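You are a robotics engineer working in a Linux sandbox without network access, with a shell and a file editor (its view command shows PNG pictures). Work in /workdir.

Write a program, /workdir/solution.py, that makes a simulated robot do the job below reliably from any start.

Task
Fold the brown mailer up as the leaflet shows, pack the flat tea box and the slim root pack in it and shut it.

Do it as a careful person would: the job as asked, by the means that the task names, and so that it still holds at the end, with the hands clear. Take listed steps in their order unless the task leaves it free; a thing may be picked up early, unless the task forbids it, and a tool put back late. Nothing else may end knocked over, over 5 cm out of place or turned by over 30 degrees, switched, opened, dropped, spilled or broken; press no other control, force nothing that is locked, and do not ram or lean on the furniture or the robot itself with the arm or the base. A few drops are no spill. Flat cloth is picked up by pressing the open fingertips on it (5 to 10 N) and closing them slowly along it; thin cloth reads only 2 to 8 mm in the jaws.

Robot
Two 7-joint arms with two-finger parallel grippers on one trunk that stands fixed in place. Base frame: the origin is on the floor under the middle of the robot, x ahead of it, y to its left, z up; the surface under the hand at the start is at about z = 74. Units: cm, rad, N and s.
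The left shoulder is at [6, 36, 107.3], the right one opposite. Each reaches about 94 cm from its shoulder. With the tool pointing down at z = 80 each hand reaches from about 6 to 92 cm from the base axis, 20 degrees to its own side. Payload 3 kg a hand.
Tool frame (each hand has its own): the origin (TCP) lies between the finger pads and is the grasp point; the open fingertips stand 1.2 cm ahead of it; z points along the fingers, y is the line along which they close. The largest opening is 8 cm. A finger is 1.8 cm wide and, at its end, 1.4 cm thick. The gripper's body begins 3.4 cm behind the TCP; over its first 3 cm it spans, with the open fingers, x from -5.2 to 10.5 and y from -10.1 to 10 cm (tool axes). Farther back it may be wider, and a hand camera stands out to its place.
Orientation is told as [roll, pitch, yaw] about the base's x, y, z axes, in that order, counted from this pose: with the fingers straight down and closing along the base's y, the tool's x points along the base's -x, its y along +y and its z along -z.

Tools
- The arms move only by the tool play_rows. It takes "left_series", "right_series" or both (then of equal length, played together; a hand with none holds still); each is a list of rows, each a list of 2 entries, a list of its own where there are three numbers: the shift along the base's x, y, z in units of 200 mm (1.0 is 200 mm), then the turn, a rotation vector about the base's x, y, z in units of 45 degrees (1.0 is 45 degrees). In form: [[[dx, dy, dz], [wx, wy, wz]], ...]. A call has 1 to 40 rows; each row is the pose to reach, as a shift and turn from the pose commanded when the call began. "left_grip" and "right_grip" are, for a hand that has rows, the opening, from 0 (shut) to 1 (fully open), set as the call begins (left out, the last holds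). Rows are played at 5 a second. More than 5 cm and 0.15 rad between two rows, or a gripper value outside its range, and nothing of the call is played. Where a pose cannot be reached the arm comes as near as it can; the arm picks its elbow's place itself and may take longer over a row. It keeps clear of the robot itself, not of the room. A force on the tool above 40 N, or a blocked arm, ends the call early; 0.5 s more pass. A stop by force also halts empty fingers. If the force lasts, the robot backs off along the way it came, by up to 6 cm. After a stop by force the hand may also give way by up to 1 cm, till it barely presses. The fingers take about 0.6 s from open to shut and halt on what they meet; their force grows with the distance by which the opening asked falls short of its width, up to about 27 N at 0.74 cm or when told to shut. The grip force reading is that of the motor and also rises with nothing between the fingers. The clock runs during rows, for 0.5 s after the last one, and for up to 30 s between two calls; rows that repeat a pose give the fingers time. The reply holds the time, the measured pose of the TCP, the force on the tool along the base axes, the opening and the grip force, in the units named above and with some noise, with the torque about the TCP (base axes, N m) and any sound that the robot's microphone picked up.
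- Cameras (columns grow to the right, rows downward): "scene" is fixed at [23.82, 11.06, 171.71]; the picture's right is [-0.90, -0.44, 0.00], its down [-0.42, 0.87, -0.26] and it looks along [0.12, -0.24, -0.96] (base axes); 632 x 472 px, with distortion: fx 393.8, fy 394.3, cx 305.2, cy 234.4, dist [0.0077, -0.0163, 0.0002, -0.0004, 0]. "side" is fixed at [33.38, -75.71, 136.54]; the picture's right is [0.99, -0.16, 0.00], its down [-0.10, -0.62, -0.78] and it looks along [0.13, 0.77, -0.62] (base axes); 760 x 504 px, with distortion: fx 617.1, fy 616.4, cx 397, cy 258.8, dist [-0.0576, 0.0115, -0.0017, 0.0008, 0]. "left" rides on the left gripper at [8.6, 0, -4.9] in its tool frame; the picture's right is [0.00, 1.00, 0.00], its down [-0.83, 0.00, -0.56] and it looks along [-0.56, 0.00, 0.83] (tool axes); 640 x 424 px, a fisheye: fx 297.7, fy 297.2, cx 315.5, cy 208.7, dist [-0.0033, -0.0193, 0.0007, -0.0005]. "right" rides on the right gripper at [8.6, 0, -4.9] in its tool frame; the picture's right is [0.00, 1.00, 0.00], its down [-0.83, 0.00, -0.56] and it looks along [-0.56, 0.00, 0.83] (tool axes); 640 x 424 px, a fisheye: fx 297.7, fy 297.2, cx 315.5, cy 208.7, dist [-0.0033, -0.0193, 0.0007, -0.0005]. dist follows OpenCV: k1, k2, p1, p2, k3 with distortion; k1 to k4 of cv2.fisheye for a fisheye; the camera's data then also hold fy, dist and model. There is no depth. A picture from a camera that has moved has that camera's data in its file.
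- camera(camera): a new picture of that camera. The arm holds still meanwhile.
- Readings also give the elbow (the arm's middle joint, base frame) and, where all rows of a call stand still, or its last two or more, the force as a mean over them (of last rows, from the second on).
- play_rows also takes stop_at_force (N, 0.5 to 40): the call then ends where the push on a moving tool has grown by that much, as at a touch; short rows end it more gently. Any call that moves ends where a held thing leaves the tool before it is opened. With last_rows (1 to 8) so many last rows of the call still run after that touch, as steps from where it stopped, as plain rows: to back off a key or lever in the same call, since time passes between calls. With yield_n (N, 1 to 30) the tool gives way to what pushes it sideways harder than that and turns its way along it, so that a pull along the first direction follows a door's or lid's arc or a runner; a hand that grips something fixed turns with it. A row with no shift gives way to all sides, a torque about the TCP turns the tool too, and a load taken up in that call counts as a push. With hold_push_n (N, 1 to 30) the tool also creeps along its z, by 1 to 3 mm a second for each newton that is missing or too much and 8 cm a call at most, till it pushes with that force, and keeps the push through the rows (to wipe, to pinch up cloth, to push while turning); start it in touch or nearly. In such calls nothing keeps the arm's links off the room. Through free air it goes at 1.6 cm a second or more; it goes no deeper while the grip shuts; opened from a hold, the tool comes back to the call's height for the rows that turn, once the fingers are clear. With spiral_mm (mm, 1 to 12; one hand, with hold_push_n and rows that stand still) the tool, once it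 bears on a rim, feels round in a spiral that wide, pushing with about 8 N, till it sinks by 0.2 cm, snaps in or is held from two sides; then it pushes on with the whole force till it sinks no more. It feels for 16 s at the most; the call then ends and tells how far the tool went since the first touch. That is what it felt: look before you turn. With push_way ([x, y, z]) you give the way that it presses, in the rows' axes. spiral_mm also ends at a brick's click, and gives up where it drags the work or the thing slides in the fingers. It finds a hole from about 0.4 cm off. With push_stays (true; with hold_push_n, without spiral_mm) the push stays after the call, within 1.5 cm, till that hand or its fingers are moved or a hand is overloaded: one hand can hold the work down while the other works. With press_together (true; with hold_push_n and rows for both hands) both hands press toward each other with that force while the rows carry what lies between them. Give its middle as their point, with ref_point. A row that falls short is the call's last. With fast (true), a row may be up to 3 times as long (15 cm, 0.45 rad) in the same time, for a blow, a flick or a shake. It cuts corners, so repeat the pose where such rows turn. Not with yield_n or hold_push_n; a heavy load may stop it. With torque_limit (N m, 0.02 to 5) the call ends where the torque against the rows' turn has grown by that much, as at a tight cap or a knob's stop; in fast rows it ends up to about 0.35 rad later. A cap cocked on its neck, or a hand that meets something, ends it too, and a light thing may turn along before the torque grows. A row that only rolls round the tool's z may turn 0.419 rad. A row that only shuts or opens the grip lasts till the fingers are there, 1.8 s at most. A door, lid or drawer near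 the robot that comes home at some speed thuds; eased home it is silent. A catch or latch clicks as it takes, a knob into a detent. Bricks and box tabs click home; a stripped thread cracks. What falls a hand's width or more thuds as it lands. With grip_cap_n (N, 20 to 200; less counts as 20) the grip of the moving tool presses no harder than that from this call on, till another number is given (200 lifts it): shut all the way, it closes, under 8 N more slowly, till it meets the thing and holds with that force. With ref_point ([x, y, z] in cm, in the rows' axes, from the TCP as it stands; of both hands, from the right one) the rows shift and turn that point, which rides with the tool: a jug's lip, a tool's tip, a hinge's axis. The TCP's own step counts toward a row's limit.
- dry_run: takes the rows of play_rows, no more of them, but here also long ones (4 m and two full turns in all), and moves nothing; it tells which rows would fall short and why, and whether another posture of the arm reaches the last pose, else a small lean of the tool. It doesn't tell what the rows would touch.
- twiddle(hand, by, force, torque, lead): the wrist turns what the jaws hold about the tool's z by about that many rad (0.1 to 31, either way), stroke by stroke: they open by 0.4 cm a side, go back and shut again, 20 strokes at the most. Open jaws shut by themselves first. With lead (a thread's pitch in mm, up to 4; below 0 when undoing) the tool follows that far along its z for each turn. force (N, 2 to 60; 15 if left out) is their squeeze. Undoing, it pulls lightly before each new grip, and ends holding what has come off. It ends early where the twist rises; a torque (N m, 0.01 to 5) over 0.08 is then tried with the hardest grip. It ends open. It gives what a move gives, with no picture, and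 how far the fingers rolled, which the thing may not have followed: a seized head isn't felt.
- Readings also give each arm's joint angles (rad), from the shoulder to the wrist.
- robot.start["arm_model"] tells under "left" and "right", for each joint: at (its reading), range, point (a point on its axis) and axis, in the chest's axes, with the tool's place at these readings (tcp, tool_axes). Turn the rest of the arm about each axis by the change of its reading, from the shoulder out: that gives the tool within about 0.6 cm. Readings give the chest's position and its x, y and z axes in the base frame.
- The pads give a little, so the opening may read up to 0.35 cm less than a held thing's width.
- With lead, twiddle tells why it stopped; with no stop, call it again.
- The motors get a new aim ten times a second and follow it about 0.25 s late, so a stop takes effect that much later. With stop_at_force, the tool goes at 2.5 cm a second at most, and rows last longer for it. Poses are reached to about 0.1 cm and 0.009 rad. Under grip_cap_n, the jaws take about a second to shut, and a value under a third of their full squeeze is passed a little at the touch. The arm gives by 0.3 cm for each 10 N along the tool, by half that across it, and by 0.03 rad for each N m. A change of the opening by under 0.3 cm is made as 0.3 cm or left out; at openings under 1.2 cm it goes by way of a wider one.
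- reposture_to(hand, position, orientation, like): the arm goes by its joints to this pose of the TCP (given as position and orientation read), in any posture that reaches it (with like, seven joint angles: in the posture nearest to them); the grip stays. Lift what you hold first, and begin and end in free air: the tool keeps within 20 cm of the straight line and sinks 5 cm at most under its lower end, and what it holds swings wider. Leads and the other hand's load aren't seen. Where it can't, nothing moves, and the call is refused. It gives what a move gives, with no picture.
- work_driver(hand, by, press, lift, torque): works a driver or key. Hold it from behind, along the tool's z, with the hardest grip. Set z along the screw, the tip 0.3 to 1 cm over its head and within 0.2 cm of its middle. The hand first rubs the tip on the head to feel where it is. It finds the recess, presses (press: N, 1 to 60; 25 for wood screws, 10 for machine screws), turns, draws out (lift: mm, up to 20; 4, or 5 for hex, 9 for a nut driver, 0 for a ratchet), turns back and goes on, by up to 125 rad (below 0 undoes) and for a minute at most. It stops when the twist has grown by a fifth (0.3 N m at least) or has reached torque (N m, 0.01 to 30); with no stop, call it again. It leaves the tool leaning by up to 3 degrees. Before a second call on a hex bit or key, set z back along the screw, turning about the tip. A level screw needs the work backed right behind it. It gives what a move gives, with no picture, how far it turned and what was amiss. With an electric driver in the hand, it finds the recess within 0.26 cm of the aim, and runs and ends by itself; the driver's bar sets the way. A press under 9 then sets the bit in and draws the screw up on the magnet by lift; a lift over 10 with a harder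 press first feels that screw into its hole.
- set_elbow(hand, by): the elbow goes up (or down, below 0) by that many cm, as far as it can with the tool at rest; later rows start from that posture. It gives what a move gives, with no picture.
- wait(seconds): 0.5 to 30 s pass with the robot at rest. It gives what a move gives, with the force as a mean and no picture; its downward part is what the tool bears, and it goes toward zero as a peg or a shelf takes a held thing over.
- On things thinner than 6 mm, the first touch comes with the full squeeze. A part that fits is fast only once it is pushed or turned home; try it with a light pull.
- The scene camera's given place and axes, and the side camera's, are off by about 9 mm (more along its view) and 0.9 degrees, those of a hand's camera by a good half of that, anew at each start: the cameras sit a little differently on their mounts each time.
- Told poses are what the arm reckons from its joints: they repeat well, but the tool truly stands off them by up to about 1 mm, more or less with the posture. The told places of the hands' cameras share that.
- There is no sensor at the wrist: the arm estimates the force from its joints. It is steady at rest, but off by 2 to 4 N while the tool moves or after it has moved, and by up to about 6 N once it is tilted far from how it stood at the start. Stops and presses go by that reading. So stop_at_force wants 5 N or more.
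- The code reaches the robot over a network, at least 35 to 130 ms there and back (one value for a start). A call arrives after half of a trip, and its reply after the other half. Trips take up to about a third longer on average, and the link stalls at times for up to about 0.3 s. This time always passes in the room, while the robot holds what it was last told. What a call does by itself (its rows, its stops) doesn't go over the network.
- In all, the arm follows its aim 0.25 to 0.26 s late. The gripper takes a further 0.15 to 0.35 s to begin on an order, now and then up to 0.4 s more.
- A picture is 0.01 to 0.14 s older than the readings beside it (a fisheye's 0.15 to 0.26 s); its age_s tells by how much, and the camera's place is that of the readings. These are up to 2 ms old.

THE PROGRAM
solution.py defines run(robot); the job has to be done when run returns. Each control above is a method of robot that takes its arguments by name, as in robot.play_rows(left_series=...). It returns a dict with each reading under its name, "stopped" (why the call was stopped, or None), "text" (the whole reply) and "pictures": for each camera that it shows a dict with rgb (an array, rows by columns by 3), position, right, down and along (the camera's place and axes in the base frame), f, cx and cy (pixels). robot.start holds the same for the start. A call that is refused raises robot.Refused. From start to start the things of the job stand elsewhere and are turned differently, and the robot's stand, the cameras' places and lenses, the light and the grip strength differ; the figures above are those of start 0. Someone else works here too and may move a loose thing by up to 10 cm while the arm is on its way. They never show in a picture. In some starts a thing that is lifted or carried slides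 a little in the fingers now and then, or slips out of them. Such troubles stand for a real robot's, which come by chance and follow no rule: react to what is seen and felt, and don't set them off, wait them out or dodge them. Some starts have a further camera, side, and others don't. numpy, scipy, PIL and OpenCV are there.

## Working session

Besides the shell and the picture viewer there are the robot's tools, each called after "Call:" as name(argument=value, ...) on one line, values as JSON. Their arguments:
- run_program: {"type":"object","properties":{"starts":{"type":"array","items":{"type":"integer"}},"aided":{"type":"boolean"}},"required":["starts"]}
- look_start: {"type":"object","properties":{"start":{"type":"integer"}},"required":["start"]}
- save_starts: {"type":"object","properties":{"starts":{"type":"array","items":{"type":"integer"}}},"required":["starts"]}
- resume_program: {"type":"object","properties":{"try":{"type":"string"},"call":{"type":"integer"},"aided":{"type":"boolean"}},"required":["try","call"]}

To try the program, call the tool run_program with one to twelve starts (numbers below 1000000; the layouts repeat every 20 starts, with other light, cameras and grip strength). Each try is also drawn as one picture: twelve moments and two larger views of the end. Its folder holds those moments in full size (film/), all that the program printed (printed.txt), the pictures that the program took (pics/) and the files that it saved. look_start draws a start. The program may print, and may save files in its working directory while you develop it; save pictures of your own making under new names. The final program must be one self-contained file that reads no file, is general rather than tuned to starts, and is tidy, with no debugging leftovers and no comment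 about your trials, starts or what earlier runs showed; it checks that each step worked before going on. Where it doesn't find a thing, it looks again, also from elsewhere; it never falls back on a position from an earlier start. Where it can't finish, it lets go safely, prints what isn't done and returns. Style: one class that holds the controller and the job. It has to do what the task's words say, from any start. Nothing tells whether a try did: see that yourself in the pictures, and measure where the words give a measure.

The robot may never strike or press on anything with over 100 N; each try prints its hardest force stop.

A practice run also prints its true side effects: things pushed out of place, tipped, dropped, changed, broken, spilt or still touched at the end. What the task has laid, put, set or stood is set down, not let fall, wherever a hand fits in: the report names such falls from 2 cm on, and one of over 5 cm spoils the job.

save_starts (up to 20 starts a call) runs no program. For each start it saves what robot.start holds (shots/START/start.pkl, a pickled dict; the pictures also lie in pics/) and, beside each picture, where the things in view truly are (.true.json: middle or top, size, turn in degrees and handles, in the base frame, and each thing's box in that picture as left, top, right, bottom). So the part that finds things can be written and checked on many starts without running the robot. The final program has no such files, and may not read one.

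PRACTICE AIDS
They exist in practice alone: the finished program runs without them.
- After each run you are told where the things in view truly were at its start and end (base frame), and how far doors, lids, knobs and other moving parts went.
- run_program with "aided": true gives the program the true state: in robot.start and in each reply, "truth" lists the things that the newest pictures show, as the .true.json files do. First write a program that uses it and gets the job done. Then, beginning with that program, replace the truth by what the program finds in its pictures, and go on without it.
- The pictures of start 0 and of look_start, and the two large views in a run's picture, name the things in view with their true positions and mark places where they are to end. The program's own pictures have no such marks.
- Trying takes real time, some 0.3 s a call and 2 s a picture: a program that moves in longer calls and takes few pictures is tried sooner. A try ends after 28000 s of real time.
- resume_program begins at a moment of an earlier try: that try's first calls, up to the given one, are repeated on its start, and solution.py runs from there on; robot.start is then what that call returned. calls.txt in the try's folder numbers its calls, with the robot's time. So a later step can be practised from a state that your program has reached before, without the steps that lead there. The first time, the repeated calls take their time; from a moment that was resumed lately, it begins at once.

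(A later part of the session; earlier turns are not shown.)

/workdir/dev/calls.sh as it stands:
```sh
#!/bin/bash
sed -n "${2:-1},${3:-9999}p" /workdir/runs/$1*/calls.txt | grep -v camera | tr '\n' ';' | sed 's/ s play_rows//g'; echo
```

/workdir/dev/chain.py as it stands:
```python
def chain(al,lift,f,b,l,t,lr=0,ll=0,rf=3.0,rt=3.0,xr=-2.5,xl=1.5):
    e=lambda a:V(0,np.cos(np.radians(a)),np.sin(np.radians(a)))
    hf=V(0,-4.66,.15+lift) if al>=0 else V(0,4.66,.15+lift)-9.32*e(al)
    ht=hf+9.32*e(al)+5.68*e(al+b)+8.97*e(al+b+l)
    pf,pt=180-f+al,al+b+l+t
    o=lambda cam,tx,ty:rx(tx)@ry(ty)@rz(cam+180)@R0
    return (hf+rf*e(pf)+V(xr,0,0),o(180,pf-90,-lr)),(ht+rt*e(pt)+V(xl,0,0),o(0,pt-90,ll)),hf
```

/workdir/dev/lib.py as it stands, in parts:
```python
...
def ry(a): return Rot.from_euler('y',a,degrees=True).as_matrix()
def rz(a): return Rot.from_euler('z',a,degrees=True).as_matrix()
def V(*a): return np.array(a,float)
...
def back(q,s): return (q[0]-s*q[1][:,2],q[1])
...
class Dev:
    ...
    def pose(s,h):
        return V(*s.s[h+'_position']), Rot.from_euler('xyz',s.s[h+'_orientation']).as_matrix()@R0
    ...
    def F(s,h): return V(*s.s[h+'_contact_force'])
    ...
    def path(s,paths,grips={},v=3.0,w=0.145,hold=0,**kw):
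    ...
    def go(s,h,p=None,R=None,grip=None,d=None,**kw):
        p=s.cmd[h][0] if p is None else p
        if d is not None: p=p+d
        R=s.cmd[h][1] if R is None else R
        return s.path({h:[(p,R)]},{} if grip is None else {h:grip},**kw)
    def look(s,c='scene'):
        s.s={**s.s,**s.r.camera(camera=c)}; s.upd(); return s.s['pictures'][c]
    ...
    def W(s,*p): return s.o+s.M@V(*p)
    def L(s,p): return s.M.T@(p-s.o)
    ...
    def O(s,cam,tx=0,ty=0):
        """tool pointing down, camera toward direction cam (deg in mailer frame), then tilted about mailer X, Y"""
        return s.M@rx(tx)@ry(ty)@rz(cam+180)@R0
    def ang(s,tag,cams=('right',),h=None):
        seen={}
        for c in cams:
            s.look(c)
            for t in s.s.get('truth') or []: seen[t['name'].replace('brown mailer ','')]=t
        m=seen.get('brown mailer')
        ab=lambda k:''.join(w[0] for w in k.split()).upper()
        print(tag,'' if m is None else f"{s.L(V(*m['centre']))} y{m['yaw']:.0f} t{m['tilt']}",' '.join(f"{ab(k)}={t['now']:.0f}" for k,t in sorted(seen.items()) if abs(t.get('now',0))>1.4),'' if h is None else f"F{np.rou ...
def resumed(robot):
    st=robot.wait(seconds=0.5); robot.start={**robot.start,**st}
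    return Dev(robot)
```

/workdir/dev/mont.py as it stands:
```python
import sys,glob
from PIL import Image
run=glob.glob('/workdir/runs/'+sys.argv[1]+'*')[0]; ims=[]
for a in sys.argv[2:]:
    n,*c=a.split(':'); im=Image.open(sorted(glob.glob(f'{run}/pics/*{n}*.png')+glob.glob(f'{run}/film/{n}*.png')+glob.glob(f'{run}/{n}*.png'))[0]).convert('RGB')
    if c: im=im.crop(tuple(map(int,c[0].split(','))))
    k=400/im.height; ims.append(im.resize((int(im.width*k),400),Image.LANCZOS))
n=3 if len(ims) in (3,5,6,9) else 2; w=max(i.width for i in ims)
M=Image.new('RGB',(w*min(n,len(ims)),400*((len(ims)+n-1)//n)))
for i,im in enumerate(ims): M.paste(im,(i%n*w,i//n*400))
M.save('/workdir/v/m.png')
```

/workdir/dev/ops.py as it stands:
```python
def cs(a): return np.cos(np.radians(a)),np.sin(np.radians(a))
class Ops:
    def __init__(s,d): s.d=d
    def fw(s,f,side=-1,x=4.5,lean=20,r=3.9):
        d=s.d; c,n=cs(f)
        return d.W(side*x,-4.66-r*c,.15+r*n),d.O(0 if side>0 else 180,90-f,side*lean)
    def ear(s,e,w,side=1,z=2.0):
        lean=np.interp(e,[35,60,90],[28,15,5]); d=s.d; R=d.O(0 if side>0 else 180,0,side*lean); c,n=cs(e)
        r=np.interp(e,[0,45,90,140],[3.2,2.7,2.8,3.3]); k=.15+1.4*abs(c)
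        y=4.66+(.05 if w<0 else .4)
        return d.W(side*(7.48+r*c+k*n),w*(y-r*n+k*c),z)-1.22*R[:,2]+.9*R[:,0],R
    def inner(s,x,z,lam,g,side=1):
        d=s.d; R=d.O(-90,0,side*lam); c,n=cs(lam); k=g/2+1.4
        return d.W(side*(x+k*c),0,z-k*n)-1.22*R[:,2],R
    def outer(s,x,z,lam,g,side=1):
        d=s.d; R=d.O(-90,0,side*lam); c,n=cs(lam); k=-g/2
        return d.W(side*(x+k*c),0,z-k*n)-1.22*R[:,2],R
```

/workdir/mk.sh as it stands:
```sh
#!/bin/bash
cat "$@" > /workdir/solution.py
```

```bash
cd /workdir && dev/calls.sh 034 131
cat > dev/e19.py <<'E'
def run(robot):
    d=resumed(robot); W=d.W; O=d.O; k=Ops(d); C=('left','right','side')
    d.M=rz(270); d.o=V(46.6,-9.1,74)
    def tk(b,l,t):
        p,R=chain(0,0,90,b,l,t,0,15,rt=3.6,xl=3)[1]; return W(*p),d.M@R
    d.path({'right':[(W(14,5,20),O(-45)),back(tk(71,-79,71),7),tk(71,-79,71)]},{'right':4},v=2); d.go('right',grip=0,hold=4)
    d.path({'right':[tk(b,-79,71) for b in (76,82,88,94)]},hold=3); d.ang('push',C,'right')
    d.go('right',grip=4,hold=3); d.path({'right':[back(tk(94,-79,71),7)]}); d.ang('free',C)
    d.go('left',grip=3,hold=3); d.path({'left':[back(k.fw(90),8),(W(-18,-3,16),O(180,0,-20))]}); d.ang('free2',C)
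    d.go('left',grip=0)
    d.path({'right':[back(k.fw(87,1),10),k.fw(87,1)]},{'right':3},v=2); d.go('right',grip=0,hold=4); d.path({'right':[k.fw(90,1)]})
    for w in (-1,1):
        ear=lambda e:k.ear(e,w,-1)
        p,R=ear(0); p=p+d.M@V(0,w*1.6,0); q=p+d.M@V(-3,0,0)
        d.path({'left':[(q+V(0,0,9),R),(q,R),(p,R)]+[ear(e) for e in range(0,141,10)]},v=2,hold=1); robot.wait(seconds=4)
        d.path({'left':[ear(e) for e in (120,105,90,70)]+[(ear(70)[0]+d.M@V(-3,0,0),R)]},hold=2)
    d.ang('ears',C)
    I=lambda *a:k.inner(*a,-1); U=lambda *a:k.outer(*a,-1)
    d.path({'left':[(W(-20,0,14),R),I(23,10,30,0),I(23,3.6,30,0)]})
    p,R=k.fw(90,1); c=W(8,0,0); Q=d.M@ry(13)@d.M.T
    d.path({'right':[(c+Q@(p-c),Q@R)]},hold=2); d.ang('roll',C); print(d.L(V(*d.T['left inner wall']['centre'])))
    d.path({'left':[I(16.5,3.6,30,0)]})
    d.path({'left':[I(15.3,3.8,35,0)],'right':[k.fw(90,1)]})
    def rep(tag):
        d.look('left'); d.look('side'); print(tag,[round(d.T['left '+n]['now']) for n in ('outer wall','wall top','inner wall')],np.round(d.M.T@d.F('left')))
    rep('a')
    for x,z in ((14,4.3),(12.8,4.9),(11.6,5.6),(10.4,6.3),(9.3,7)):
        d.path({'left':[I(x,z,40,0)]},v=.7,hold=1); rep((x,z))
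    d.path({'left':[I(8,7.3,40,3.5)]},{'left':3.5},hold=3); rep('open')
    d.path({'left':[I(6.5,7.2,40,3.5)]},v=.7,hold=1); rep('e')
    d.path({'left':[U(8.2,4,38,3.5)]},v=.7,hold=1); rep('f')
    d.path({'left':[U(8.1,3.2,15,3.5),U(8.1,1.9,0,3.5)]},v=.5,hold=1); rep('p5')
    d.path({'left':[U(8.05,1.9,0,2)]},{'left':2},hold=1)
    d.path({'left':[U(8.0,1.9,0,1)]},{'left':0},hold=3); rep('shut')
    d.go('left',d=V(0,0,-1.2),stop_at_force=25,v=.3); rep('down')
    d.go('left',grip=3.5,hold=3); d.go('left',d=V(0,0,8)); d.ang('done',C)
E
./mk.sh dev/lib.py dev/ops.py dev/chain.py dev/e19.py
```

```text
131 207.2;132 208.3 s wait;133 209.8;136 211.4;139 213.1;142 214.8;145 217.1;148 218.8;151 221.8;154 223.3;
```

Call:
resume_program(try="034_start5", call=154, aided=true)

```text
start 5: the program ran to its end; ended at 309 s after 80 calls; force stops 4, the hardest at 71 N; side effects: parcel front is still touched; picture: runs/035_start5/film.png
truly, at the start (base frame, cm): brown mailer middle [53.1, -9.5, 74.1], turned -103.0 degrees; flat tea box middle [56.3, -37.3, 74.8], turned 169.0 degrees; brown mailer inside top [53.5, -9.6, 74.3], turned -103.0 degrees; slim root pack middle [55.3, 18.7, 74.8], turned -57.0 degrees; brown mailer left inner wall middle [56.9, 7.0, 74.1], turned to -0.0 degrees (shut 90.0, open 0.0); brown mailer left wall top middle [56.2, 4.0, 74.1], turned to -0.0 degrees (shut 90.0, open 0.0); brown mailer right inner wall middle [49.2, -26.1, 74.1], turned to -0.0 degrees (shut 90.0, open 0.0); brown mailer right wall top middle [49.9, -23.1, 74.1], turned to -0.0 degrees (shut 90.0, open 0.0); brown mailer right outer wall middle [50.7, -20.0, 74.1], turned to -0.0 degrees (shut 90.0, open 0.0); brown mailer left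 outer wall middle [55.5, 0.9, 74.1], turned to -0.0 degrees (shut 90.0, open 0.0); brown mailer right back ear middle [58.1, -20.4, 74.1], turned to 0.0 degrees (shut 90.0, open 0.0); brown mailer left front ear middle [48.1, 1.4, 74.1], turned to -0.0 degrees (shut 90.0, open 0.0); brown mailer left back ear middle [62.4, -1.9, 74.1], turned to 0.0 degrees (shut 90.0, open 0.0); brown mailer right front ear middle [43.8, -17.1, 74.1], turned to -0.0 degrees (shut 90.0, open 0.0); brown mailer right lid wing middle [65.5, -21.4, 74.1], turned to 0.0 degrees (shut 90.0, open 0.0); brown mailer left lid wing middle [69.5, -4.3, 74.1], turned to 0.0 degrees (shut 90.0, open 0.0)
truly, at the end (base frame, cm): brown mailer middle [46.7, -10.4, 74.2], turned -92.0 degrees; flat tea box middle [56.3, -37.3, 74.8], turned 169.0 degrees; brown mailer inside top [47.1, -10.4, 74.3], turned -92.0 degrees; slim root pack middle [55.3, 18.7, 74.8], turned -57.0 degrees; brown mailer front wall middle [42.1, -10.2, 77.0], turned to 89.9 degrees (shut 90.0, open 0.0); brown mailer right inner wall middle [46.5, -17.5, 77.3], turned to 99.8 degrees (shut 90.0, open 0.0); brown mailer right outer wall middle [46.5, -18.2, 77.1], turned to 89.6 degrees (shut 90.0, open 0.0); brown mailer right wall top middle [46.5, -17.9, 80.0], turned to 79.3 degrees (shut 90.0, open 0.0); brown mailer left inner wall middle [47.1, 1.8, 79.5], turned to 27.5 degrees (shut 90.0, open 0.0); brown mailer right back ear middle [50.1, -18.0, 77.4], turned to 89.3 degrees (shut 90.0, open 0.0); brown mailer left back ear middle [50.5, -2.6, 77.3], turned to 78.1 degrees (shut 90.0, open 0.0); brown mailer left front ear middle [44.3, -2.9, 76.9], turned to 92.5 degrees (shut 90.0, open 0.0); brown mailer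 left wall top middle [47.1, 2.8, 76.6], turned to 63.1 degrees (shut 90.0, open 0.0); brown mailer back wall middle [52.2, -10.5, 76.9], turned to 72.4 degrees (shut 90.0, open 0.0); brown mailer left outer wall middle [47.0, 0.1, 75.2], turned to 21.6 degrees (shut 90.0, open 0.0); brown mailer left lid wing middle [57.8, -1.9, 79.8], turned to -0.5 degrees (shut 90.0, open 0.0)
truly, parts that move: brown mailer left inner wall turns from 90 (shut) to 0 (open) degrees: -0 at the start, -0 to 42.2 on the way, 27.5 at the end; brown mailer left wall top turns from 90 (shut) to 0 (open) degrees: -0 at the start, -0 to 111.5 on the way, 63.1 at the end; brown mailer right inner wall turns from 90 (shut) to 0 (open) degrees: -0 at the start, -0 to 111 on the way, 99.8 at the end; brown mailer right wall top turns from 90 (shut) to 0 (open) degrees: -0 at the start, -0 to 83.7 on the way, 79.3 at the end; brown mailer right outer wall turns from 90 (shut) to 0 (open) degrees: -0 at the start, -0 to 90 on the way, 89.6 at the end; brown mailer left outer wall turns from 90 (shut) to 0 (open) degrees: -0 at the start, -1.9 to 48.5 on the way, 21.6 at the end; brown mailer right back ear turns from 90 (shut) to 0 (open) degrees: 0 at the start, 0 to 89.7 on the way, 89.3 at the end; brown mailer left front ear turns from 90 (shut) to 0 (open) degrees: -0 at the start, -1.2 to 159.4 on the way, 92.5 at the end
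push [ 0.  -0.7  0.1] y-91 t0 BW=74 FW=91 LBE=-9 L=-54 RFE=89 RIW=99 RLW=-2 ROW=90 RWT=81 TF=70 F[ 5. 16.  8.]
free [0.  0.  0.2] y-90 t1 BW=73 FW=91 LBE=-9 L=-66 RIW=100 RLW=-2 ROW=90 RWT=79 TF=76 
free2 [ 0.  -0.1  0.1] y-90 t0 BW=73 LBE=-9 L=-66 RBE=90 RLW=-2 RWT=79 TF=76 
ears [0.  0.  0.2] y-90 t0 BW=73 FW=90 LBE=78 LFE=92 L=-69 RBE=90 RIW=100 ROW=90 RWT=79 
roll [0.2 0.  1.9] y-90 t13 BW=73 FW=90 LBE=78 LFE=92 L=-69 RBE=90 RIW=100 ROW=90 RWT=79 
[-16.3  -0.    5.8]
a [10, 33, 23] [-3.  0.  2.]
(14, 4.3) [10, 50, 23] [-3.  0.  1.]
(12.8, 4.9) [14, 67, 21] [-4. -1.  2.]
(11.6, 5.6) [24, 74, 21] [-3. -0. -0.]
(10.4, 6.3) [36, 77, 18] [-2. -1.  1.]
(9.3, 7) [48, 72, 16] [-3. -2. -0.]
open [31, 94, 16] [-4. -1.  4.]
e [35, 112, 6] [-15.  -4.  12.]
   >> 298.7 ['stopped in row 5 (left hand): the force on the tool passed its limit at 45 N (the readings are from after the ']
f [39, 104, 8] [-5. -0.  4.]
   >> 300.9 ['stopped in row 7 (left hand): the force on the tool passed its limit at 52 N (the readings are from after the ']
p5 [42, 105, 14] [-2.  1.  6.]
   >> 302.3 ['stopped in row 3 (left hand): the force on the tool passed its limit at 71 N (the readings are from after the ']
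   >> 303.4 ['stopped in row 3 (left hand): the force on the tool passed its limit at 65 N (the readings are from after the ']
shut [11, 95, 38] [-6. -3. 12.]
down [14, 100, 42] [-2. -0.  2.]
   >> 308.4 ['left hand out of reach, approached as far as the arm can: row 3 (row 3: the arm would meet the other arm; shor']
done [1.3 0.1 0.2] y-92 t0 BW=72 FW=90 LBE=78 LFE=92 LIW=28 LOW=22 LWT=63 RBE=89 RIW=100 ROW=90 RWT=79
```

```bash
cd /workdir
for r in runs/016_start*; do echo $r; grep -E "^(90|140|rest)" $r/printed.txt | head -3 | cut -c1-90; done
```

```text
runs/016_start0
runs/016_start11
90 finger r 4.54 a 46.7 FW 39.0 [0.74 1.12 0.4 ] [0.13 0.39 0.5 ] 5
140 finger r 4.05 a 134.4 FW 44.9 [  0.32 -18.48   2.2 ] [0.21 1.79 2.2 ] 26
rest finger r 4.50 a 51.1 FW 36.8 [0.79 1.51 1.5 ] [0.17 0.68 0.6 ] 6
runs/016_start15
runs/016_start16
90 finger r 6.94 a 6.7 FW 0.0 [-0.83 -1.54  1.2 ] [-0.    0.03  0.1 ] 0
140 finger r 4.30 a 139.4 FW 0.0 [ 1.14 -0.74  1.3 ] [-0.    0.03  0.1 ] 0
rest finger r 4.48 a 50.5 FW 0.0 [ 0.18 -1.59  0.8 ] [-0.    0.03  0.1 ] 0
runs/016_start5
90 finger r 4.40 a 87.7 FW 86.3 [ 1.6 -3.5 -0.8] [0.2  0.28 0.1 ] 0
140 finger r 4.38 a 136.1 FW 135.7 [ 1.9 -1.6  5.6] [0.2  0.28 0.1 ] 0
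rest finger r 4.56 a 50.5 FW 79.3 [1.7 0.9 0.9] [0.2  0.28 0.1 ] 0
```

```bash
cd /workdir && cat >> dev/ops.py <<'E'
    def rolled(s,pose,a,side):
        d=s.d; c=d.W(-side*7.9,0,0); Q=d.M@ry(-side*a)@d.M.T
        return c+Q@(pose[0]-c),Q@pose[1]
    def wall(s,side,hold,rep,A=22):
        d=s.d; h,o=('right','left') if side>0 else ('left','right'); g=3.5
        I=lambda x,z,l=68:s.rolled(s.inner(x,z,l,g,side),A,side)
        def U(an,l,a,r=4.4):
            c,n=cs(an); return s.rolled(s.outer(7.84+r*c+.2*n,.15+r*n-.2*c,l,g,side),a,side)
        p,R=I(23,-1.7)
        d.path({h:[(p+V(0,0,6),R),(p,R)],o:[s.rolled(hold,A/2,side),s.rolled(hold,A,side)]},{h:g}); rep('roll')
        d.path({h:[I(17.6,-1.7),I(17.3,.5),I(15.6,4),I(13.9,5),I(12.3,5.1)]},v=1.2,hold=1); rep('hem')
        d.path({h:[U(17,68,A)]},v=.7,hold=1); rep('under')
        st=((30,63,A*.8),(45,57,A*.55),(60,50,A*.3),(75,42,0),(88,33,0))
        d.path({h:[U(*x) for x in st],o:[s.rolled(hold,x[2],side) for x in st]},v=.7,hold=1); rep('up')
        d.path({h:[U(89,15,0,3.1),U(89,2,0,1.9)]},v=.5,hold=1); rep('down')
        d.path({h:[s.outer(8.05,2,1,2,side)]},{h:2},hold=1); rep('g2')
        d.path({h:[s.outer(8.0,2,0,1,side)]},{h:0},hold=3); rep('shut')
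        d.go(h,d=V(0,0,-1.2),stop_at_force=25,v=.3); rep('push')
        d.go(h,grip=3.5,hold=3); d.go(h,d=V(0,0,8)); rep('done')
E
cat > dev/e20.py <<'E'
def run(robot):
    d=resumed(robot); W=d.W; O=d.O; k=Ops(d)
    d.M=rz(270); d.o=V(46.6,-9.2,74)
    def rep(tag,h='right'):
        d.T={}; d.look(h); d.look('side'); print(tag,[round(d.T.get(n,{}).get('now',-1)) for n in (h+' outer wall',h+' wall top',h+' inner wall','front wall','back wall','lid')],np.round(d.M.T@d.F(h)))
    R=O(0); rep('0')
    d.path({'right':[(W(14,3,16),R),(W(9,20.5,16),R),(W(3,20.5,15),R),(W(3,20.5,8.5),R),(W(3,16.5,8.8),R)]},v=2,hold=2); rep('bw')
    d.path({'right':[(W(3,20.5,8.8),R),(W(3,20.5,16),R),(W(18,10,18),R)]},v=2); rep('bw rest')
    k.wall(1,k.fw(91),rep)
E
./mk.sh dev/lib.py dev/ops.py dev/e20.py
```

```text
(no output)
```

Call:
resume_program(try="033_start5", call=102, aided=true)

```text
start 5: the program ran to its end; ended at 221 s after 38 calls; force stops 1, the hardest at 43 N; side effects: parcel front is still touched; picture: runs/036_start5/film.png
truly, at the start (base frame, cm): brown mailer middle [53.1, -9.5, 74.1], turned -103.0 degrees; flat tea box middle [56.3, -37.3, 74.8], turned 169.0 degrees; brown mailer inside top [53.5, -9.6, 74.3], turned -103.0 degrees; slim root pack middle [55.3, 18.7, 74.8], turned -57.0 degrees; brown mailer left inner wall middle [56.9, 7.0, 74.1], turned to -0.0 degrees (shut 90.0, open 0.0); brown mailer left wall top middle [56.2, 4.0, 74.1], turned to -0.0 degrees (shut 90.0, open 0.0); brown mailer right inner wall middle [49.2, -26.1, 74.1], turned to -0.0 degrees (shut 90.0, open 0.0); brown mailer right wall top middle [49.9, -23.1, 74.1], turned to -0.0 degrees (shut 90.0, open 0.0); brown mailer right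 outer wall middle [50.7, -20.0, 74.1], turned to -0.0 degrees (shut 90.0, open 0.0); brown mailer left outer wall middle [55.5, 0.9, 74.1], turned to -0.0 degrees (shut 90.0, open 0.0); brown mailer right back ear middle [58.1, -20.4, 74.1], turned to 0.0 degrees (shut 90.0, open 0.0); brown mailer left front ear middle [48.1, 1.4, 74.1], turned to -0.0 degrees (shut 90.0, open 0.0); brown mailer left back ear middle [62.4, -1.9, 74.1], turned to 0.0 degrees (shut 90.0, open 0.0); brown mailer right front ear middle [43.8, -17.1, 74.1], turned to -0.0 degrees (shut 90.0, open 0.0); brown mailer right lid wing middle [65.5, -21.4, 74.1], turned to 0.0 degrees (shut 90.0, open 0.0); brown mailer left lid wing middle [69.5, -4.3, 74.1], turned to 0.0 degrees (shut 90.0, open 0.0)
truly, at the end (base frame, cm): brown mailer middle [46.8, -9.1, 74.2], turned -89.0 degrees; flat tea box middle [56.3, -37.3, 74.8], turned 169.0 degrees; brown mailer inside top [47.2, -9.1, 74.3], turned -89.0 degrees; slim root pack middle [55.3, 18.7, 74.8], turned -57.0 degrees; brown mailer front wall middle [42.2, -9.2, 77.0], turned to 92.0 degrees (shut 90.0, open 0.0); brown mailer left front ear middle [42.0, 0.3, 76.9], turned to -1.2 degrees (shut 90.0, open 0.0); brown mailer right front ear middle [44.3, -17.1, 76.8], turned to 76.6 degrees (shut 90.0, open 0.0); brown mailer left outer wall middle [46.6, 1.6, 74.2], turned to 0.7 degrees (shut 90.0, open 0.0); brown mailer right back ear middle [50.6, -17.3, 77.3], turned to 68.7 degrees (shut 90.0, open 0.0); brown mailer back wall middle [52.3, -9.0, 76.9], turned to 72.1 degrees (shut 90.0, open 0.0); brown mailer left wall top middle [46.5, 4.8, 74.3], turned to 1.2 degrees (shut 90.0, open 0.0); brown mailer right outer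 wall middle [47.0, -19.8, 74.2], turned to 0.9 degrees (shut 90.0, open 0.0); brown mailer left back ear middle [52.4, 0.5, 76.7], turned to -8.9 degrees (shut 90.0, open 0.0); brown mailer right wall top middle [47.0, -23.0, 74.2], turned to 0.5 degrees (shut 90.0, open 0.0); brown mailer right lid wing middle [57.8, -17.7, 79.0], turned to -1.5 degrees (shut 90.0, open 0.0); brown mailer left inner wall middle [46.5, 7.9, 74.4], turned to 0.7 degrees (shut 90.0, open 0.0)
truly, parts that move: brown mailer left inner wall turns from 90 (shut) to 0 (open) degrees: -0 at the start, -0 to 0.7 on the way, 0.7 at the end; brown mailer left wall top turns from 90 (shut) to 0 (open) degrees: -0 at the start, -0 to 6.3 on the way, 1.2 at the end; brown mailer right inner wall turns from 90 (shut) to 0 (open) degrees: -0 at the start, -0 to 0.3 on the way, 0.3 at the end; brown mailer right wall top turns from 90 (shut) to 0 (open) degrees: -0 at the start, -0 to 0.5 on the way, 0.5 at the end; brown mailer right outer wall turns from 90 (shut) to 0 (open) degrees: -0 at the start, -0 to 1.2 on the way, 0.9 at the end; brown mailer left outer wall turns from 90 (shut) to 0 (open) degrees: -0 at the start, -0 to 3.5 on the way, 0.7 at the end; brown mailer right back ear turns from 90 (shut) to 0 (open) degrees: 0 at the start, -8.9 to 133.6 on the way, 68.7 at the end; brown mailer left front ear turns from 90 (shut) to 0 (open) degrees: -0 at the start, -1.4 to -0 on the way, -1.2 at the end
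0 [0, 0, 0, 88, 72, -1] [0. 0. 2.]
bw [-1, -1, -1, 88, 76, -87] [0. 1. 2.]
bw rest [-1, -1, -1, 88, 76, -80] [-1.  0.  1.]
roll [-1, 0, 0, 91, 76, -1] [ 1. -0.  3.]
hem [0, 0, 0, 91, 76, -1] [ 1. -0.  4.]
under [0, 0, 0, 91, 76, -1] [ 1. -0.  2.]
up [1, 0, 0, 91, 75, -1] [-0. -1.  1.]
   >> 211.6 ['stopped in row 8 (right hand): the force on the tool passed its limit at 43 N (the readings are from after the']
down [0, 0, 0, 92, 75, -1] [-0.  0.  3.]
g2 [0, 0, 0, 91, 72, -1] [ 0. -0.  1.]
shut [0, 0, 0, 91, 72, -1] [-1.  2.  1.]
push [1, 0, 0, 93, 72, -1] [-1.  0.  3.]
done [1, 0, -1, 92, 72, -1] [ 0. -0.  1.]
```

```bash
cd /workdir && ls runs/036_start5/pics | grep png | tr '\n' ' '; python3 dev/mont.py 036 $(ls runs/036_start5/pics | grep png | sed -n '7p;8p;9p;10p' | sed 's/.png//')
```

```text
136_right.png 137_side.png 141_right.png 142_side.png 144_right.png 145_side.png 148_right.png 149_side.png 151_right.png 152_side.png 154_right.png 155_side.png 157_right.png 158_side.png 161_right.png 162_side.png 164_right.png 165_side.png 167_right.png 168_side.png 170_right.png 171_side.png 174_right.png 175_side.png 
```

View /workdir/v/m.png

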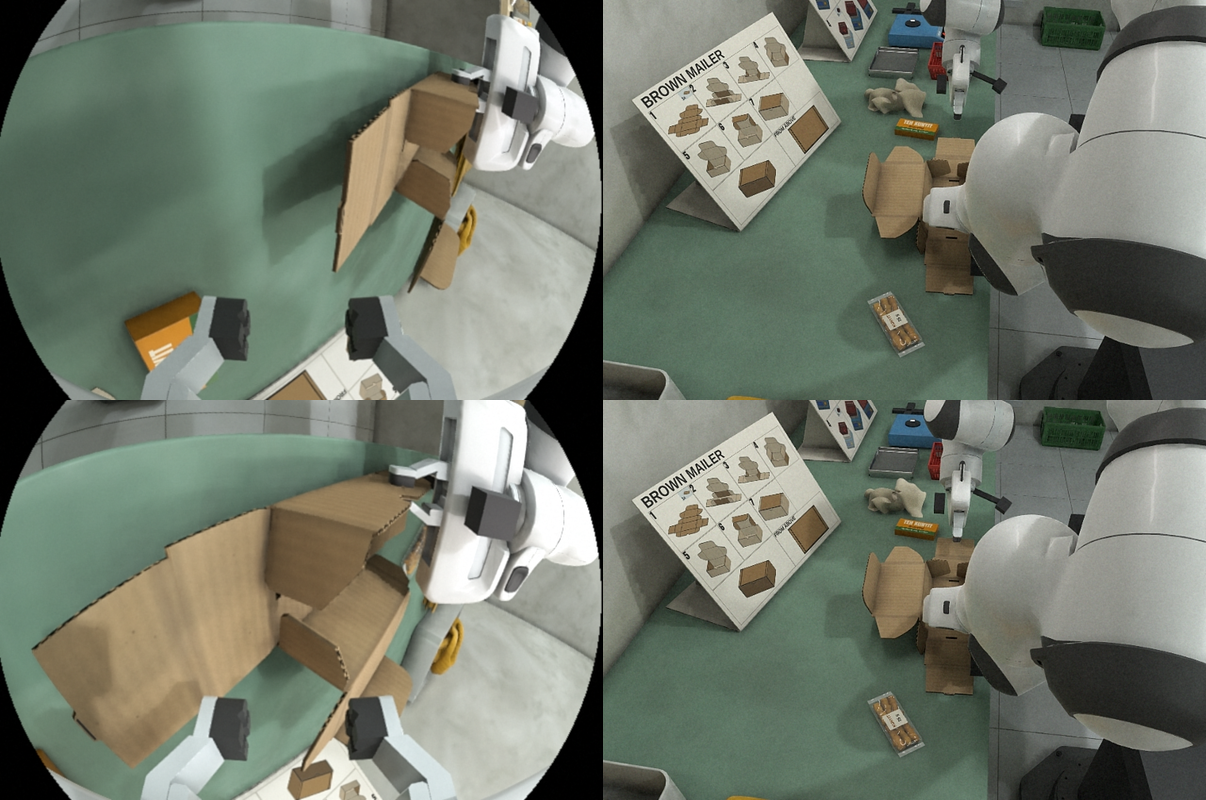

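```bash
cd /workdir && cat > dev/e21.py <<'E'
def run(robot):
    d=resumed(robot); W=d.W; O=d.O; k=Ops(d)
    d.M=rz(270); d.o=V(46.6,-9.2,74)
    def rep(tag,h='right'):
        d.T={}; d.look(h); T=d.T; print(tag,[round(T.get(n,{}).get('now',-1)) for n in ('left outer wall','left wall top','front wall','back wall')],[d.L(V(*T[n]['centre'])) for n in ('brown mailer','right inner wall') if n in T],np.round(d.M.T@d.F('left')),np.round(d.M.T@V(*d.s['left_ft_torque']),2))
    R=O(0,0,5)
    tip=lambda x,y,z:(W(x,y,z)-1.22*R[:,2],R)
    d.path({'right':[tip(13,3,9),tip(7.9,3.6,8),tip(7.9,3.6,6.2)]},v=2)
    d.path({'right':[tip(7.9,3.6,5.6),tip(7.9,2.6,5.5),tip(7.9,1.8,5.45)]},v=.3,hold=2); rep('drag'); print(d.F('right'))
    d.path({'right':[tip(7.9,2.4,5.9),tip(7.9,2.6,7),tip(8,2.6,10),(W(14,0,20),O(0,0,20))]},v=1); rep('rest')
    for piv,A,f,up in ((20,10,90,0),(20,10,70,0),(20,10,58,0),(13.5,12,65,0),(20,6,58,2),(20,15,62,0)):
        p,R=k.fw(f); c=W(-piv,0,0); Q=d.M@ry(-A)@d.M.T
        d.path({'left':[k.fw(f),(c+Q@(p-c)+V(0,0,up),Q@R)]},hold=2); rep((piv,A,f,up)); robot.wait(seconds=3); rep('   +3s')
        d.path({'left':[k.fw(f),k.fw(88)]},hold=2)
    rep('end')
E
./mk.sh dev/lib.py dev/ops.py dev/e21.py
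```

```text
(no output)
```

Call:
resume_program(try="033_start5", call=102, aided=true)

```text
start 5: the program ran to its end; ended at 246 s after 37 calls; force stops 0; side effects: parcel front is still touched; picture: runs/037_start5/film.png
truly, at the start (base frame, cm): brown mailer middle [53.1, -9.5, 74.1], turned -103.0 degrees; flat tea box middle [56.3, -37.3, 74.8], turned 169.0 degrees; brown mailer inside top [53.5, -9.6, 74.3], turned -103.0 degrees; slim root pack middle [55.3, 18.7, 74.8], turned -57.0 degrees; brown mailer left inner wall middle [56.9, 7.0, 74.1], turned to -0.0 degrees (shut 90.0, open 0.0); brown mailer left wall top middle [56.2, 4.0, 74.1], turned to -0.0 degrees (shut 90.0, open 0.0); brown mailer right inner wall middle [49.2, -26.1, 74.1], turned to -0.0 degrees (shut 90.0, open 0.0); brown mailer right wall top middle [49.9, -23.1, 74.1], turned to -0.0 degrees (shut 90.0, open 0.0); brown mailer right outer wall middle [50.7, -20.0, 74.1], turned to -0.0 degrees (shut 90.0, open 0.0); brown mailer left outer wall middle [55.5, 0.9, 74.1], turned to -0.0 degrees (shut 90.0, open 0.0); brown mailer right back ear middle [58.1, -20.4, 74.1], turned to 0.0 degrees (shut 90.0, open 0.0); brown mailer left front ear middle [48.1, 1.4, 74.1], turned to -0.0 degrees (shut 90.0, open 0.0); brown mailer left back ear middle [62.4, -1.9, 74.1], turned to 0.0 degrees (shut 90.0, open 0.0); brown mailer right front ear middle [43.8, -17.1, 74.1], turned to -0.0 degrees (shut 90.0, open 0.0); brown mailer right lid wing middle [65.5, -21.4, 74.1], turned to 0.0 degrees (shut 90.0, open 0.0); brown mailer left lid wing middle [69.5, -4.3, 74.1], turned to 0.0 degrees (shut 90.0, open 0.0)
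truly, at the end (base frame, cm): brown mailer middle [46.7, -9.2, 74.2], turned -90.0 degrees; flat tea box middle [56.3, -37.3, 74.8], turned 169.0 degrees; brown mailer inside top [47.1, -9.2, 74.3], turned -90.0 degrees; slim root pack middle [55.3, 18.7, 74.8], turned -57.0 degrees; brown mailer front wall middle [41.9, -9.2, 77.0], turned to 87.8 degrees (shut 90.0, open 0.0); brown mailer left front ear middle [41.9, 0.3, 76.8], turned to -0.9 degrees (shut 90.0, open 0.0); brown mailer left outer wall middle [46.7, 1.5, 74.2], turned to 0.7 degrees (shut 90.0, open 0.0); brown mailer back wall middle [52.1, -9.2, 76.9], turned to 73.6 degrees (shut 90.0, open 0.0); brown mailer left wall top middle [46.7, 4.7, 74.2], turned to 1.2 degrees (shut 90.0, open 0.0); brown mailer left back ear middle [52.4, 0.3, 76.6], turned to -8.9 degrees (shut 90.0, open 0.0); brown mailer right front ear middle [43.8, -17.2, 76.9], turned to 76.4 degrees (shut 90.0, open 0.0); brown mailer left inner wall middle [46.7, 7.8, 74.4], turned to 1.3 degrees (shut 90.0, open 0.0); brown mailer right back ear middle [50.2, -17.2, 77.3], turned to 75.7 degrees (shut 90.0, open 0.0); brown mailer left lid wing middle [57.4, -0.5, 79.3], turned to 0.0 degrees (shut 90.0, open 0.0); brown mailer lid middle [57.4, -9.2, 79.3], turned to -77.7 degrees (shut 90.0, open 0.0); brown mailer right outer wall middle [46.7, -19.9, 74.2], turned to 0.1 degrees (shut 90.0, open 0.0)
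truly, parts that move: brown mailer left inner wall turns from 90 (shut) to 0 (open) degrees: -0 at the start, -0 to 3.9 on the way, 1.3 at the end; brown mailer left wall top turns from 90 (shut) to 0 (open) degrees: -0 at the start, -0 to 4.5 on the way, 1.2 at the end; brown mailer right inner wall turns from 90 (shut) to 0 (open) degrees: -0 at the start, -0 to 0.3 on the way, 0.3 at the end; brown mailer right wall top turns from 90 (shut) to 0 (open) degrees: -0 at the start, -0 to 0.5 on the way, 0.5 at the end; brown mailer right outer wall turns from 90 (shut) to 0 (open) degrees: -0 at the start, -0 to 0.1 on the way, 0.1 at the end; brown mailer left outer wall turns from 90 (shut) to 0 (open) degrees: -0 at the start, -0 to 3.1 on the way, 0.7 at the end; brown mailer right back ear turns from 90 (shut) to 0 (open) degrees: 0 at the start, 0 to 77.4 on the way, 75.7 at the end; brown mailer left front ear turns from 90 (shut) to 0 (open) degrees: -0 at the start, -1.2 to -0 on the way, -0.9 at the end
drag [0, -1, 88, 91] [array([0. , 0. , 0.2]), array([17. ,  0. ,  0.2])] [-1.  0.  1.] [0.01 0.16 0.02]
[1.  0.4 2.9]
rest [0, 0, 88, 78] [array([0. , 0. , 0.2])] [-1. -0.  0.] [ 0.06  0.17 -0.01]
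(20, 10, 90, 0) [3, 3, 81, 77] [array([-0.2, -0. ,  2.9]), array([16.5,  0. ,  5.9])] [-2. -1.  2.] [ 0.11  0.14 -0.04]
   +3s [3, 3, 81, 77] [array([-0.3, -0. ,  2.9]), array([16.5,  0.1,  5.9])] [-2. -1.  2.] [ 0.11  0.14 -0.04]
(20, 10, 70, 0) [3, 2, 64, 76] [array([-0.3, -0. ,  2.9]), array([16.4,  0.1,  5.8])] [-1.  1. -0.] [-0.06  0.08 -0.04]
   +3s [3, 2, 64, 76] [array([-0.3, -0. ,  2.8]), array([16.4,  0.1,  5.7])] [-1.  1. -0.] [-0.06  0.08 -0.04]
(20, 10, 58, 0) [1, 1, 58, 75] [array([-0.4,  0.1,  3.3]), array([16.3,  0.1,  6.3])] [-2.  0. -1.] [ 0.02  0.01 -0.09]
   +3s [1, 1, 58, 75] [array([-0.4,  0.1,  3.3]), array([16.3,  0.1,  6.3])] [-2.  0. -1.] [ 0.02  0.01 -0.09]
(13.5, 12, 65, 0) [3, 4, 65, 75] [array([-0.4,  0.1,  2.7]), array([16.3,  0.2,  6.2])] [ 0. -1. -2.] [0.17 0.29 0.09]
   +3s [3, 4, 65, 75] [array([-0.4,  0.1,  2.7]), array([16.3,  0.2,  6.2])] [ 0. -1. -2.] [0.17 0.29 0.09]
(20, 6, 58, 2) [1, 1, 58, 74] [array([-0.2,  0.1,  4. ]), array([16.7,  0.2,  5.7])] [-2. -0.  0.] [-0.    0.02 -0.06]
   +3s [1, 1, 58, 74] [array([-0.2,  0.1,  3.9]), array([16.7,  0.1,  5.7])] [-2. -0.  0.] [-0.    0.02 -0.06]
(20, 15, 62, 0) [2, 1, 60, 74] [array([-0.8,  0.2,  4.8]), array([15.6,  0.2,  9.2])] [-2. -1.  0.] [0.07 0.04 0.03]
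   +3s [1, 1, 60, 74] [array([-0.8,  0.2,  4.8]), array([15.6,  0.2,  9.2])] [-2. -1.  0.] [0.07 0.04 0.03]
end [1, 1, 88, 74] [array([-0. ,  0.1,  0.2])] [-3. -4.  8.] [0.21 0.47 0.27]
```

```bash
cd /workdir
python3 - <<'E'
s=open('dev/ops.py').read()
s=s[:s.index("    def rolled")]+'''    def rolled(s,pose,a,side,piv):
        d=s.d; c=d.W(-side*piv,0,0); Q=d.M@ry(-side*a)@d.M.T
        return c+Q@(pose[0]-c),Q@pose[1]
    def wall(s,side,hold,rep,piv=20):
        d=s.d; h,o=('right','left') if side>0 else ('left','right'); g=4; A=440/(20+piv)
        def move(st,**kw):
            d.path({h:[s.rolled(s.inner(x,z,l,g,side),a*A,side,piv) for x,z,l,a in st],o:[s.rolled(hold,a*A,side,piv) for x,z,l,a in st]},**kw)
        arc=lambda a,R:(7.84+R*cs(a)[0],.15+R*cs(a)[1])
        move([(23,6,38,.5),(22,-1.4,38,1)]); rep('roll')
        move([(19.2,-1.4,38,1),(17.3,1,40,.8),(15.1,3.8,40,.45)],v=1,hold=1); rep('hem')
        move([(*arc(45,8.15),38,.15),(*arc(60,8.15),38,0)],v=1,hold=1); rep('60')
        move([(*arc(a,8.15),38,0) for a in (72,84,96)],v=1,hold=1); rep('96')
        move([(5.6,7.5,38,0)],v=.7,hold=1); rep('over')
        U=lambda x,z,l,g=g:s.outer(x,z,l,g,side)
        d.path({h:[U(8.2,3.9,38)]},v=.7,hold=1); rep('up')
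        d.path({h:[U(8.1,3.2,16),U(8.1,2.2,6)]},v=.5,hold=1); rep('down')
        d.path({h:[U(8.05,2,2,2.2)]},{h:2.2},hold=1); rep('g2')
        d.path({h:[U(8.0,2,0,1)]},{h:0},hold=3); rep('shut')
        d.go(h,d=V(0,0,-1.2),stop_at_force=25,v=.3); rep('push')
        d.go(h,grip=3.5,hold=3); d.go(h,d=V(0,0,8)); rep('done')
'''
open('dev/ops.py','w').write(s)
E
dev/calls.sh 037 102 112
cat > dev/e20.py <<'E'
def run(robot):
    d=resumed(robot); W=d.W; O=d.O; k=Ops(d)
    d.M=rz(270); d.o=V(46.6,-9.2,74)
    def rep(tag,h='right'):
        d.T={}; d.look(h); d.look('side'); print(tag,[round(d.T.get(n,{}).get('now',-1)) for n in (h+' outer wall',h+' wall top',h+' inner wall','front wall','back wall','lid')],np.round(d.M.T@d.F(h)))
    k.wall(1,k.fw(91),rep)
E
./mk.sh dev/lib.py dev/ops.py dev/e20.py
```

```text
102 181.1;103 182.2 s wait;104 184.6;105 188.2;107 192.6;109 194.3;111 198.1 s wait;
```

Call:
resume_program(try="037_start5", call=107, aided=true)

```text
start 5: the program ran to its end; ended at 220 s after 35 calls; force stops 0; side effects: parcel front is still touched; picture: runs/038_start5/film.png
truly, at the start (base frame, cm): brown mailer middle [53.1, -9.5, 74.1], turned -103.0 degrees; flat tea box middle [56.3, -37.3, 74.8], turned 169.0 degrees; brown mailer inside top [53.5, -9.6, 74.3], turned -103.0 degrees; slim root pack middle [55.3, 18.7, 74.8], turned -57.0 degrees; brown mailer left inner wall middle [56.9, 7.0, 74.1], turned to -0.0 degrees (shut 90.0, open 0.0); brown mailer left wall top middle [56.2, 4.0, 74.1], turned to -0.0 degrees (shut 90.0, open 0.0); brown mailer right inner wall middle [49.2, -26.1, 74.1], turned to -0.0 degrees (shut 90.0, open 0.0); brown mailer right wall top middle [49.9, -23.1, 74.1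], turned to -0.0 degrees (shut 90.0, open 0.0); brown mailer right outer wall middle [50.7, -20.0, 74.1], turned to -0.0 degrees (shut 90.0, open 0.0); brown mailer left outer wall middle [55.5, 0.9, 74.1], turned to -0.0 degrees (shut 90.0, open 0.0); brown mailer right back ear middle [58.1, -20.4, 74.1], turned to 0.0 degrees (shut 90.0, open 0.0); brown mailer left front ear middle [48.1, 1.4, 74.1], turned to -0.0 degrees (shut 90.0, open 0.0); brown mailer left back ear middle [62.4, -1.9, 74.1], turned to 0.0 degrees (shut 90.0, open 0.0); brown mailer right front ear middle [43.8, -17.1, 74.1], turned to -0.0 degrees (shut 90.0, open 0.0); brown mailer right lid wing middle [65.5, -21.4, 74.1], turned to 0.0 degrees (shut 90.0, open 0.0); brown mailer left lid wing middle [69.5, -4.3, 74.1], turned to 0.0 degrees (shut 90.0, open 0.0)
truly, at the end (base frame, cm): brown mailer middle [46.5, -9.4, 74.2], turned -90.0 degrees; flat tea box middle [56.3, -37.3, 74.8], turned 169.0 degrees; brown mailer inside top [46.9, -9.4, 74.3], turned -90.0 degrees; slim root pack middle [55.3, 18.7, 74.8], turned -57.0 degrees; brown mailer front wall middle [41.8, -9.3, 77.0], turned to 90.5 degrees (shut 90.0, open 0.0); brown mailer left front ear middle [41.9, 0.2, 76.9], turned to -1.1 degrees (shut 90.0, open 0.0); brown mailer left outer wall middle [46.5, 1.3, 74.2], turned to 0.6 degrees (shut 90.0, open 0.0); brown mailer right back ear middle [49.7, -17.3, 77.2], turned to 77.4 degrees (shut 90.0, open 0.0); brown mailer right inner wall middle [46.4, -22.1, 78.4], turned to 5.8 degrees (shut 90.0, open 0.0); brown mailer right front ear middle [43.7, -17.3, 76.8], turned to 76.6 degrees (shut 90.0, open 0.0); brown mailer back wall middle [51.7, -9.4, 76.9],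 turned to 77.0 degrees (shut 90.0, open 0.0); brown mailer left wall top middle [46.6, 4.5, 74.2], turned to 1.2 degrees (shut 90.0, open 0.0); brown mailer right outer wall middle [46.4, -20.0, 74.6], turned to 8.5 degrees (shut 90.0, open 0.0); brown mailer left back ear middle [52.1, 0.1, 76.7], turned to -8.9 degrees (shut 90.0, open 0.0); brown mailer right wall top middle [46.3, -22.8, 75.4], turned to 89.1 degrees (shut 90.0, open 0.0); brown mailer right lid wing middle [56.8, -18.2, 79.6], turned to -1.4 degrees (shut 90.0, open 0.0)
truly, parts that move: brown mailer left inner wall turns from 90 (shut) to 0 (open) degrees: -0 at the start, -0 to 3.1 on the way, 1.3 at the end; brown mailer left wall top turns from 90 (shut) to 0 (open) degrees: -0 at the start, -0 to 3.6 on the way, 1.2 at the end; brown mailer right inner wall turns from 90 (shut) to 0 (open) degrees: -0 at the start, -0 to 17.8 on the way, 5.8 at the end; brown mailer right wall top turns from 90 (shut) to 0 (open) degrees: -0 at the start, -0 to 151.8 on the way, 89.1 at the end; brown mailer right outer wall turns from 90 (shut) to 0 (open) degrees: -0 at the start, -0 to 21.3 on the way, 8.5 at the end; brown mailer left outer wall turns from 90 (shut) to 0 (open) degrees: -0 at the start, -0 to 3.2 on the way, 0.6 at the end; brown mailer right back ear turns from 90 (shut) to 0 (open) degrees: 0 at the start, 0 to 99.2 on the way, 77.4 at the end; brown mailer left front ear turns from 90 (shut) to 0 (open) degrees: -0 at the start, -1.2 to -0 on the way, -1.1 at the end
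roll [0, 0, 0, 82, 77, -1] [1. 0. 2.]
hem [6, 24, 18, 85, 76, -1] [4. 1. 4.]
60 [15, 58, 17, 90, 76, -1] [ 3. -1.  3.]
96 [20, 101, 14, 90, 76, -1] [2. 0. 4.]
over [21, 116, 13, 90, 76, -1] [3. 1. 3.]
up [21, 126, 12, 90, 76, -1] [ 7. -0.  5.]
down [7, 147, 13, 91, 82, -1] [-1.  1. 12.]
g2 [1, 151, 13, 91, 81, -1] [-1.  1.  3.]
shut [0, 152, 14, 91, 79, -1] [-4.  2.  5.]
push [0, 152, 13, 91, 79, -1] [-3.  2.  5.]
done [8, 89, 6, 90, 77, -1] [0. 0. 0.]
```

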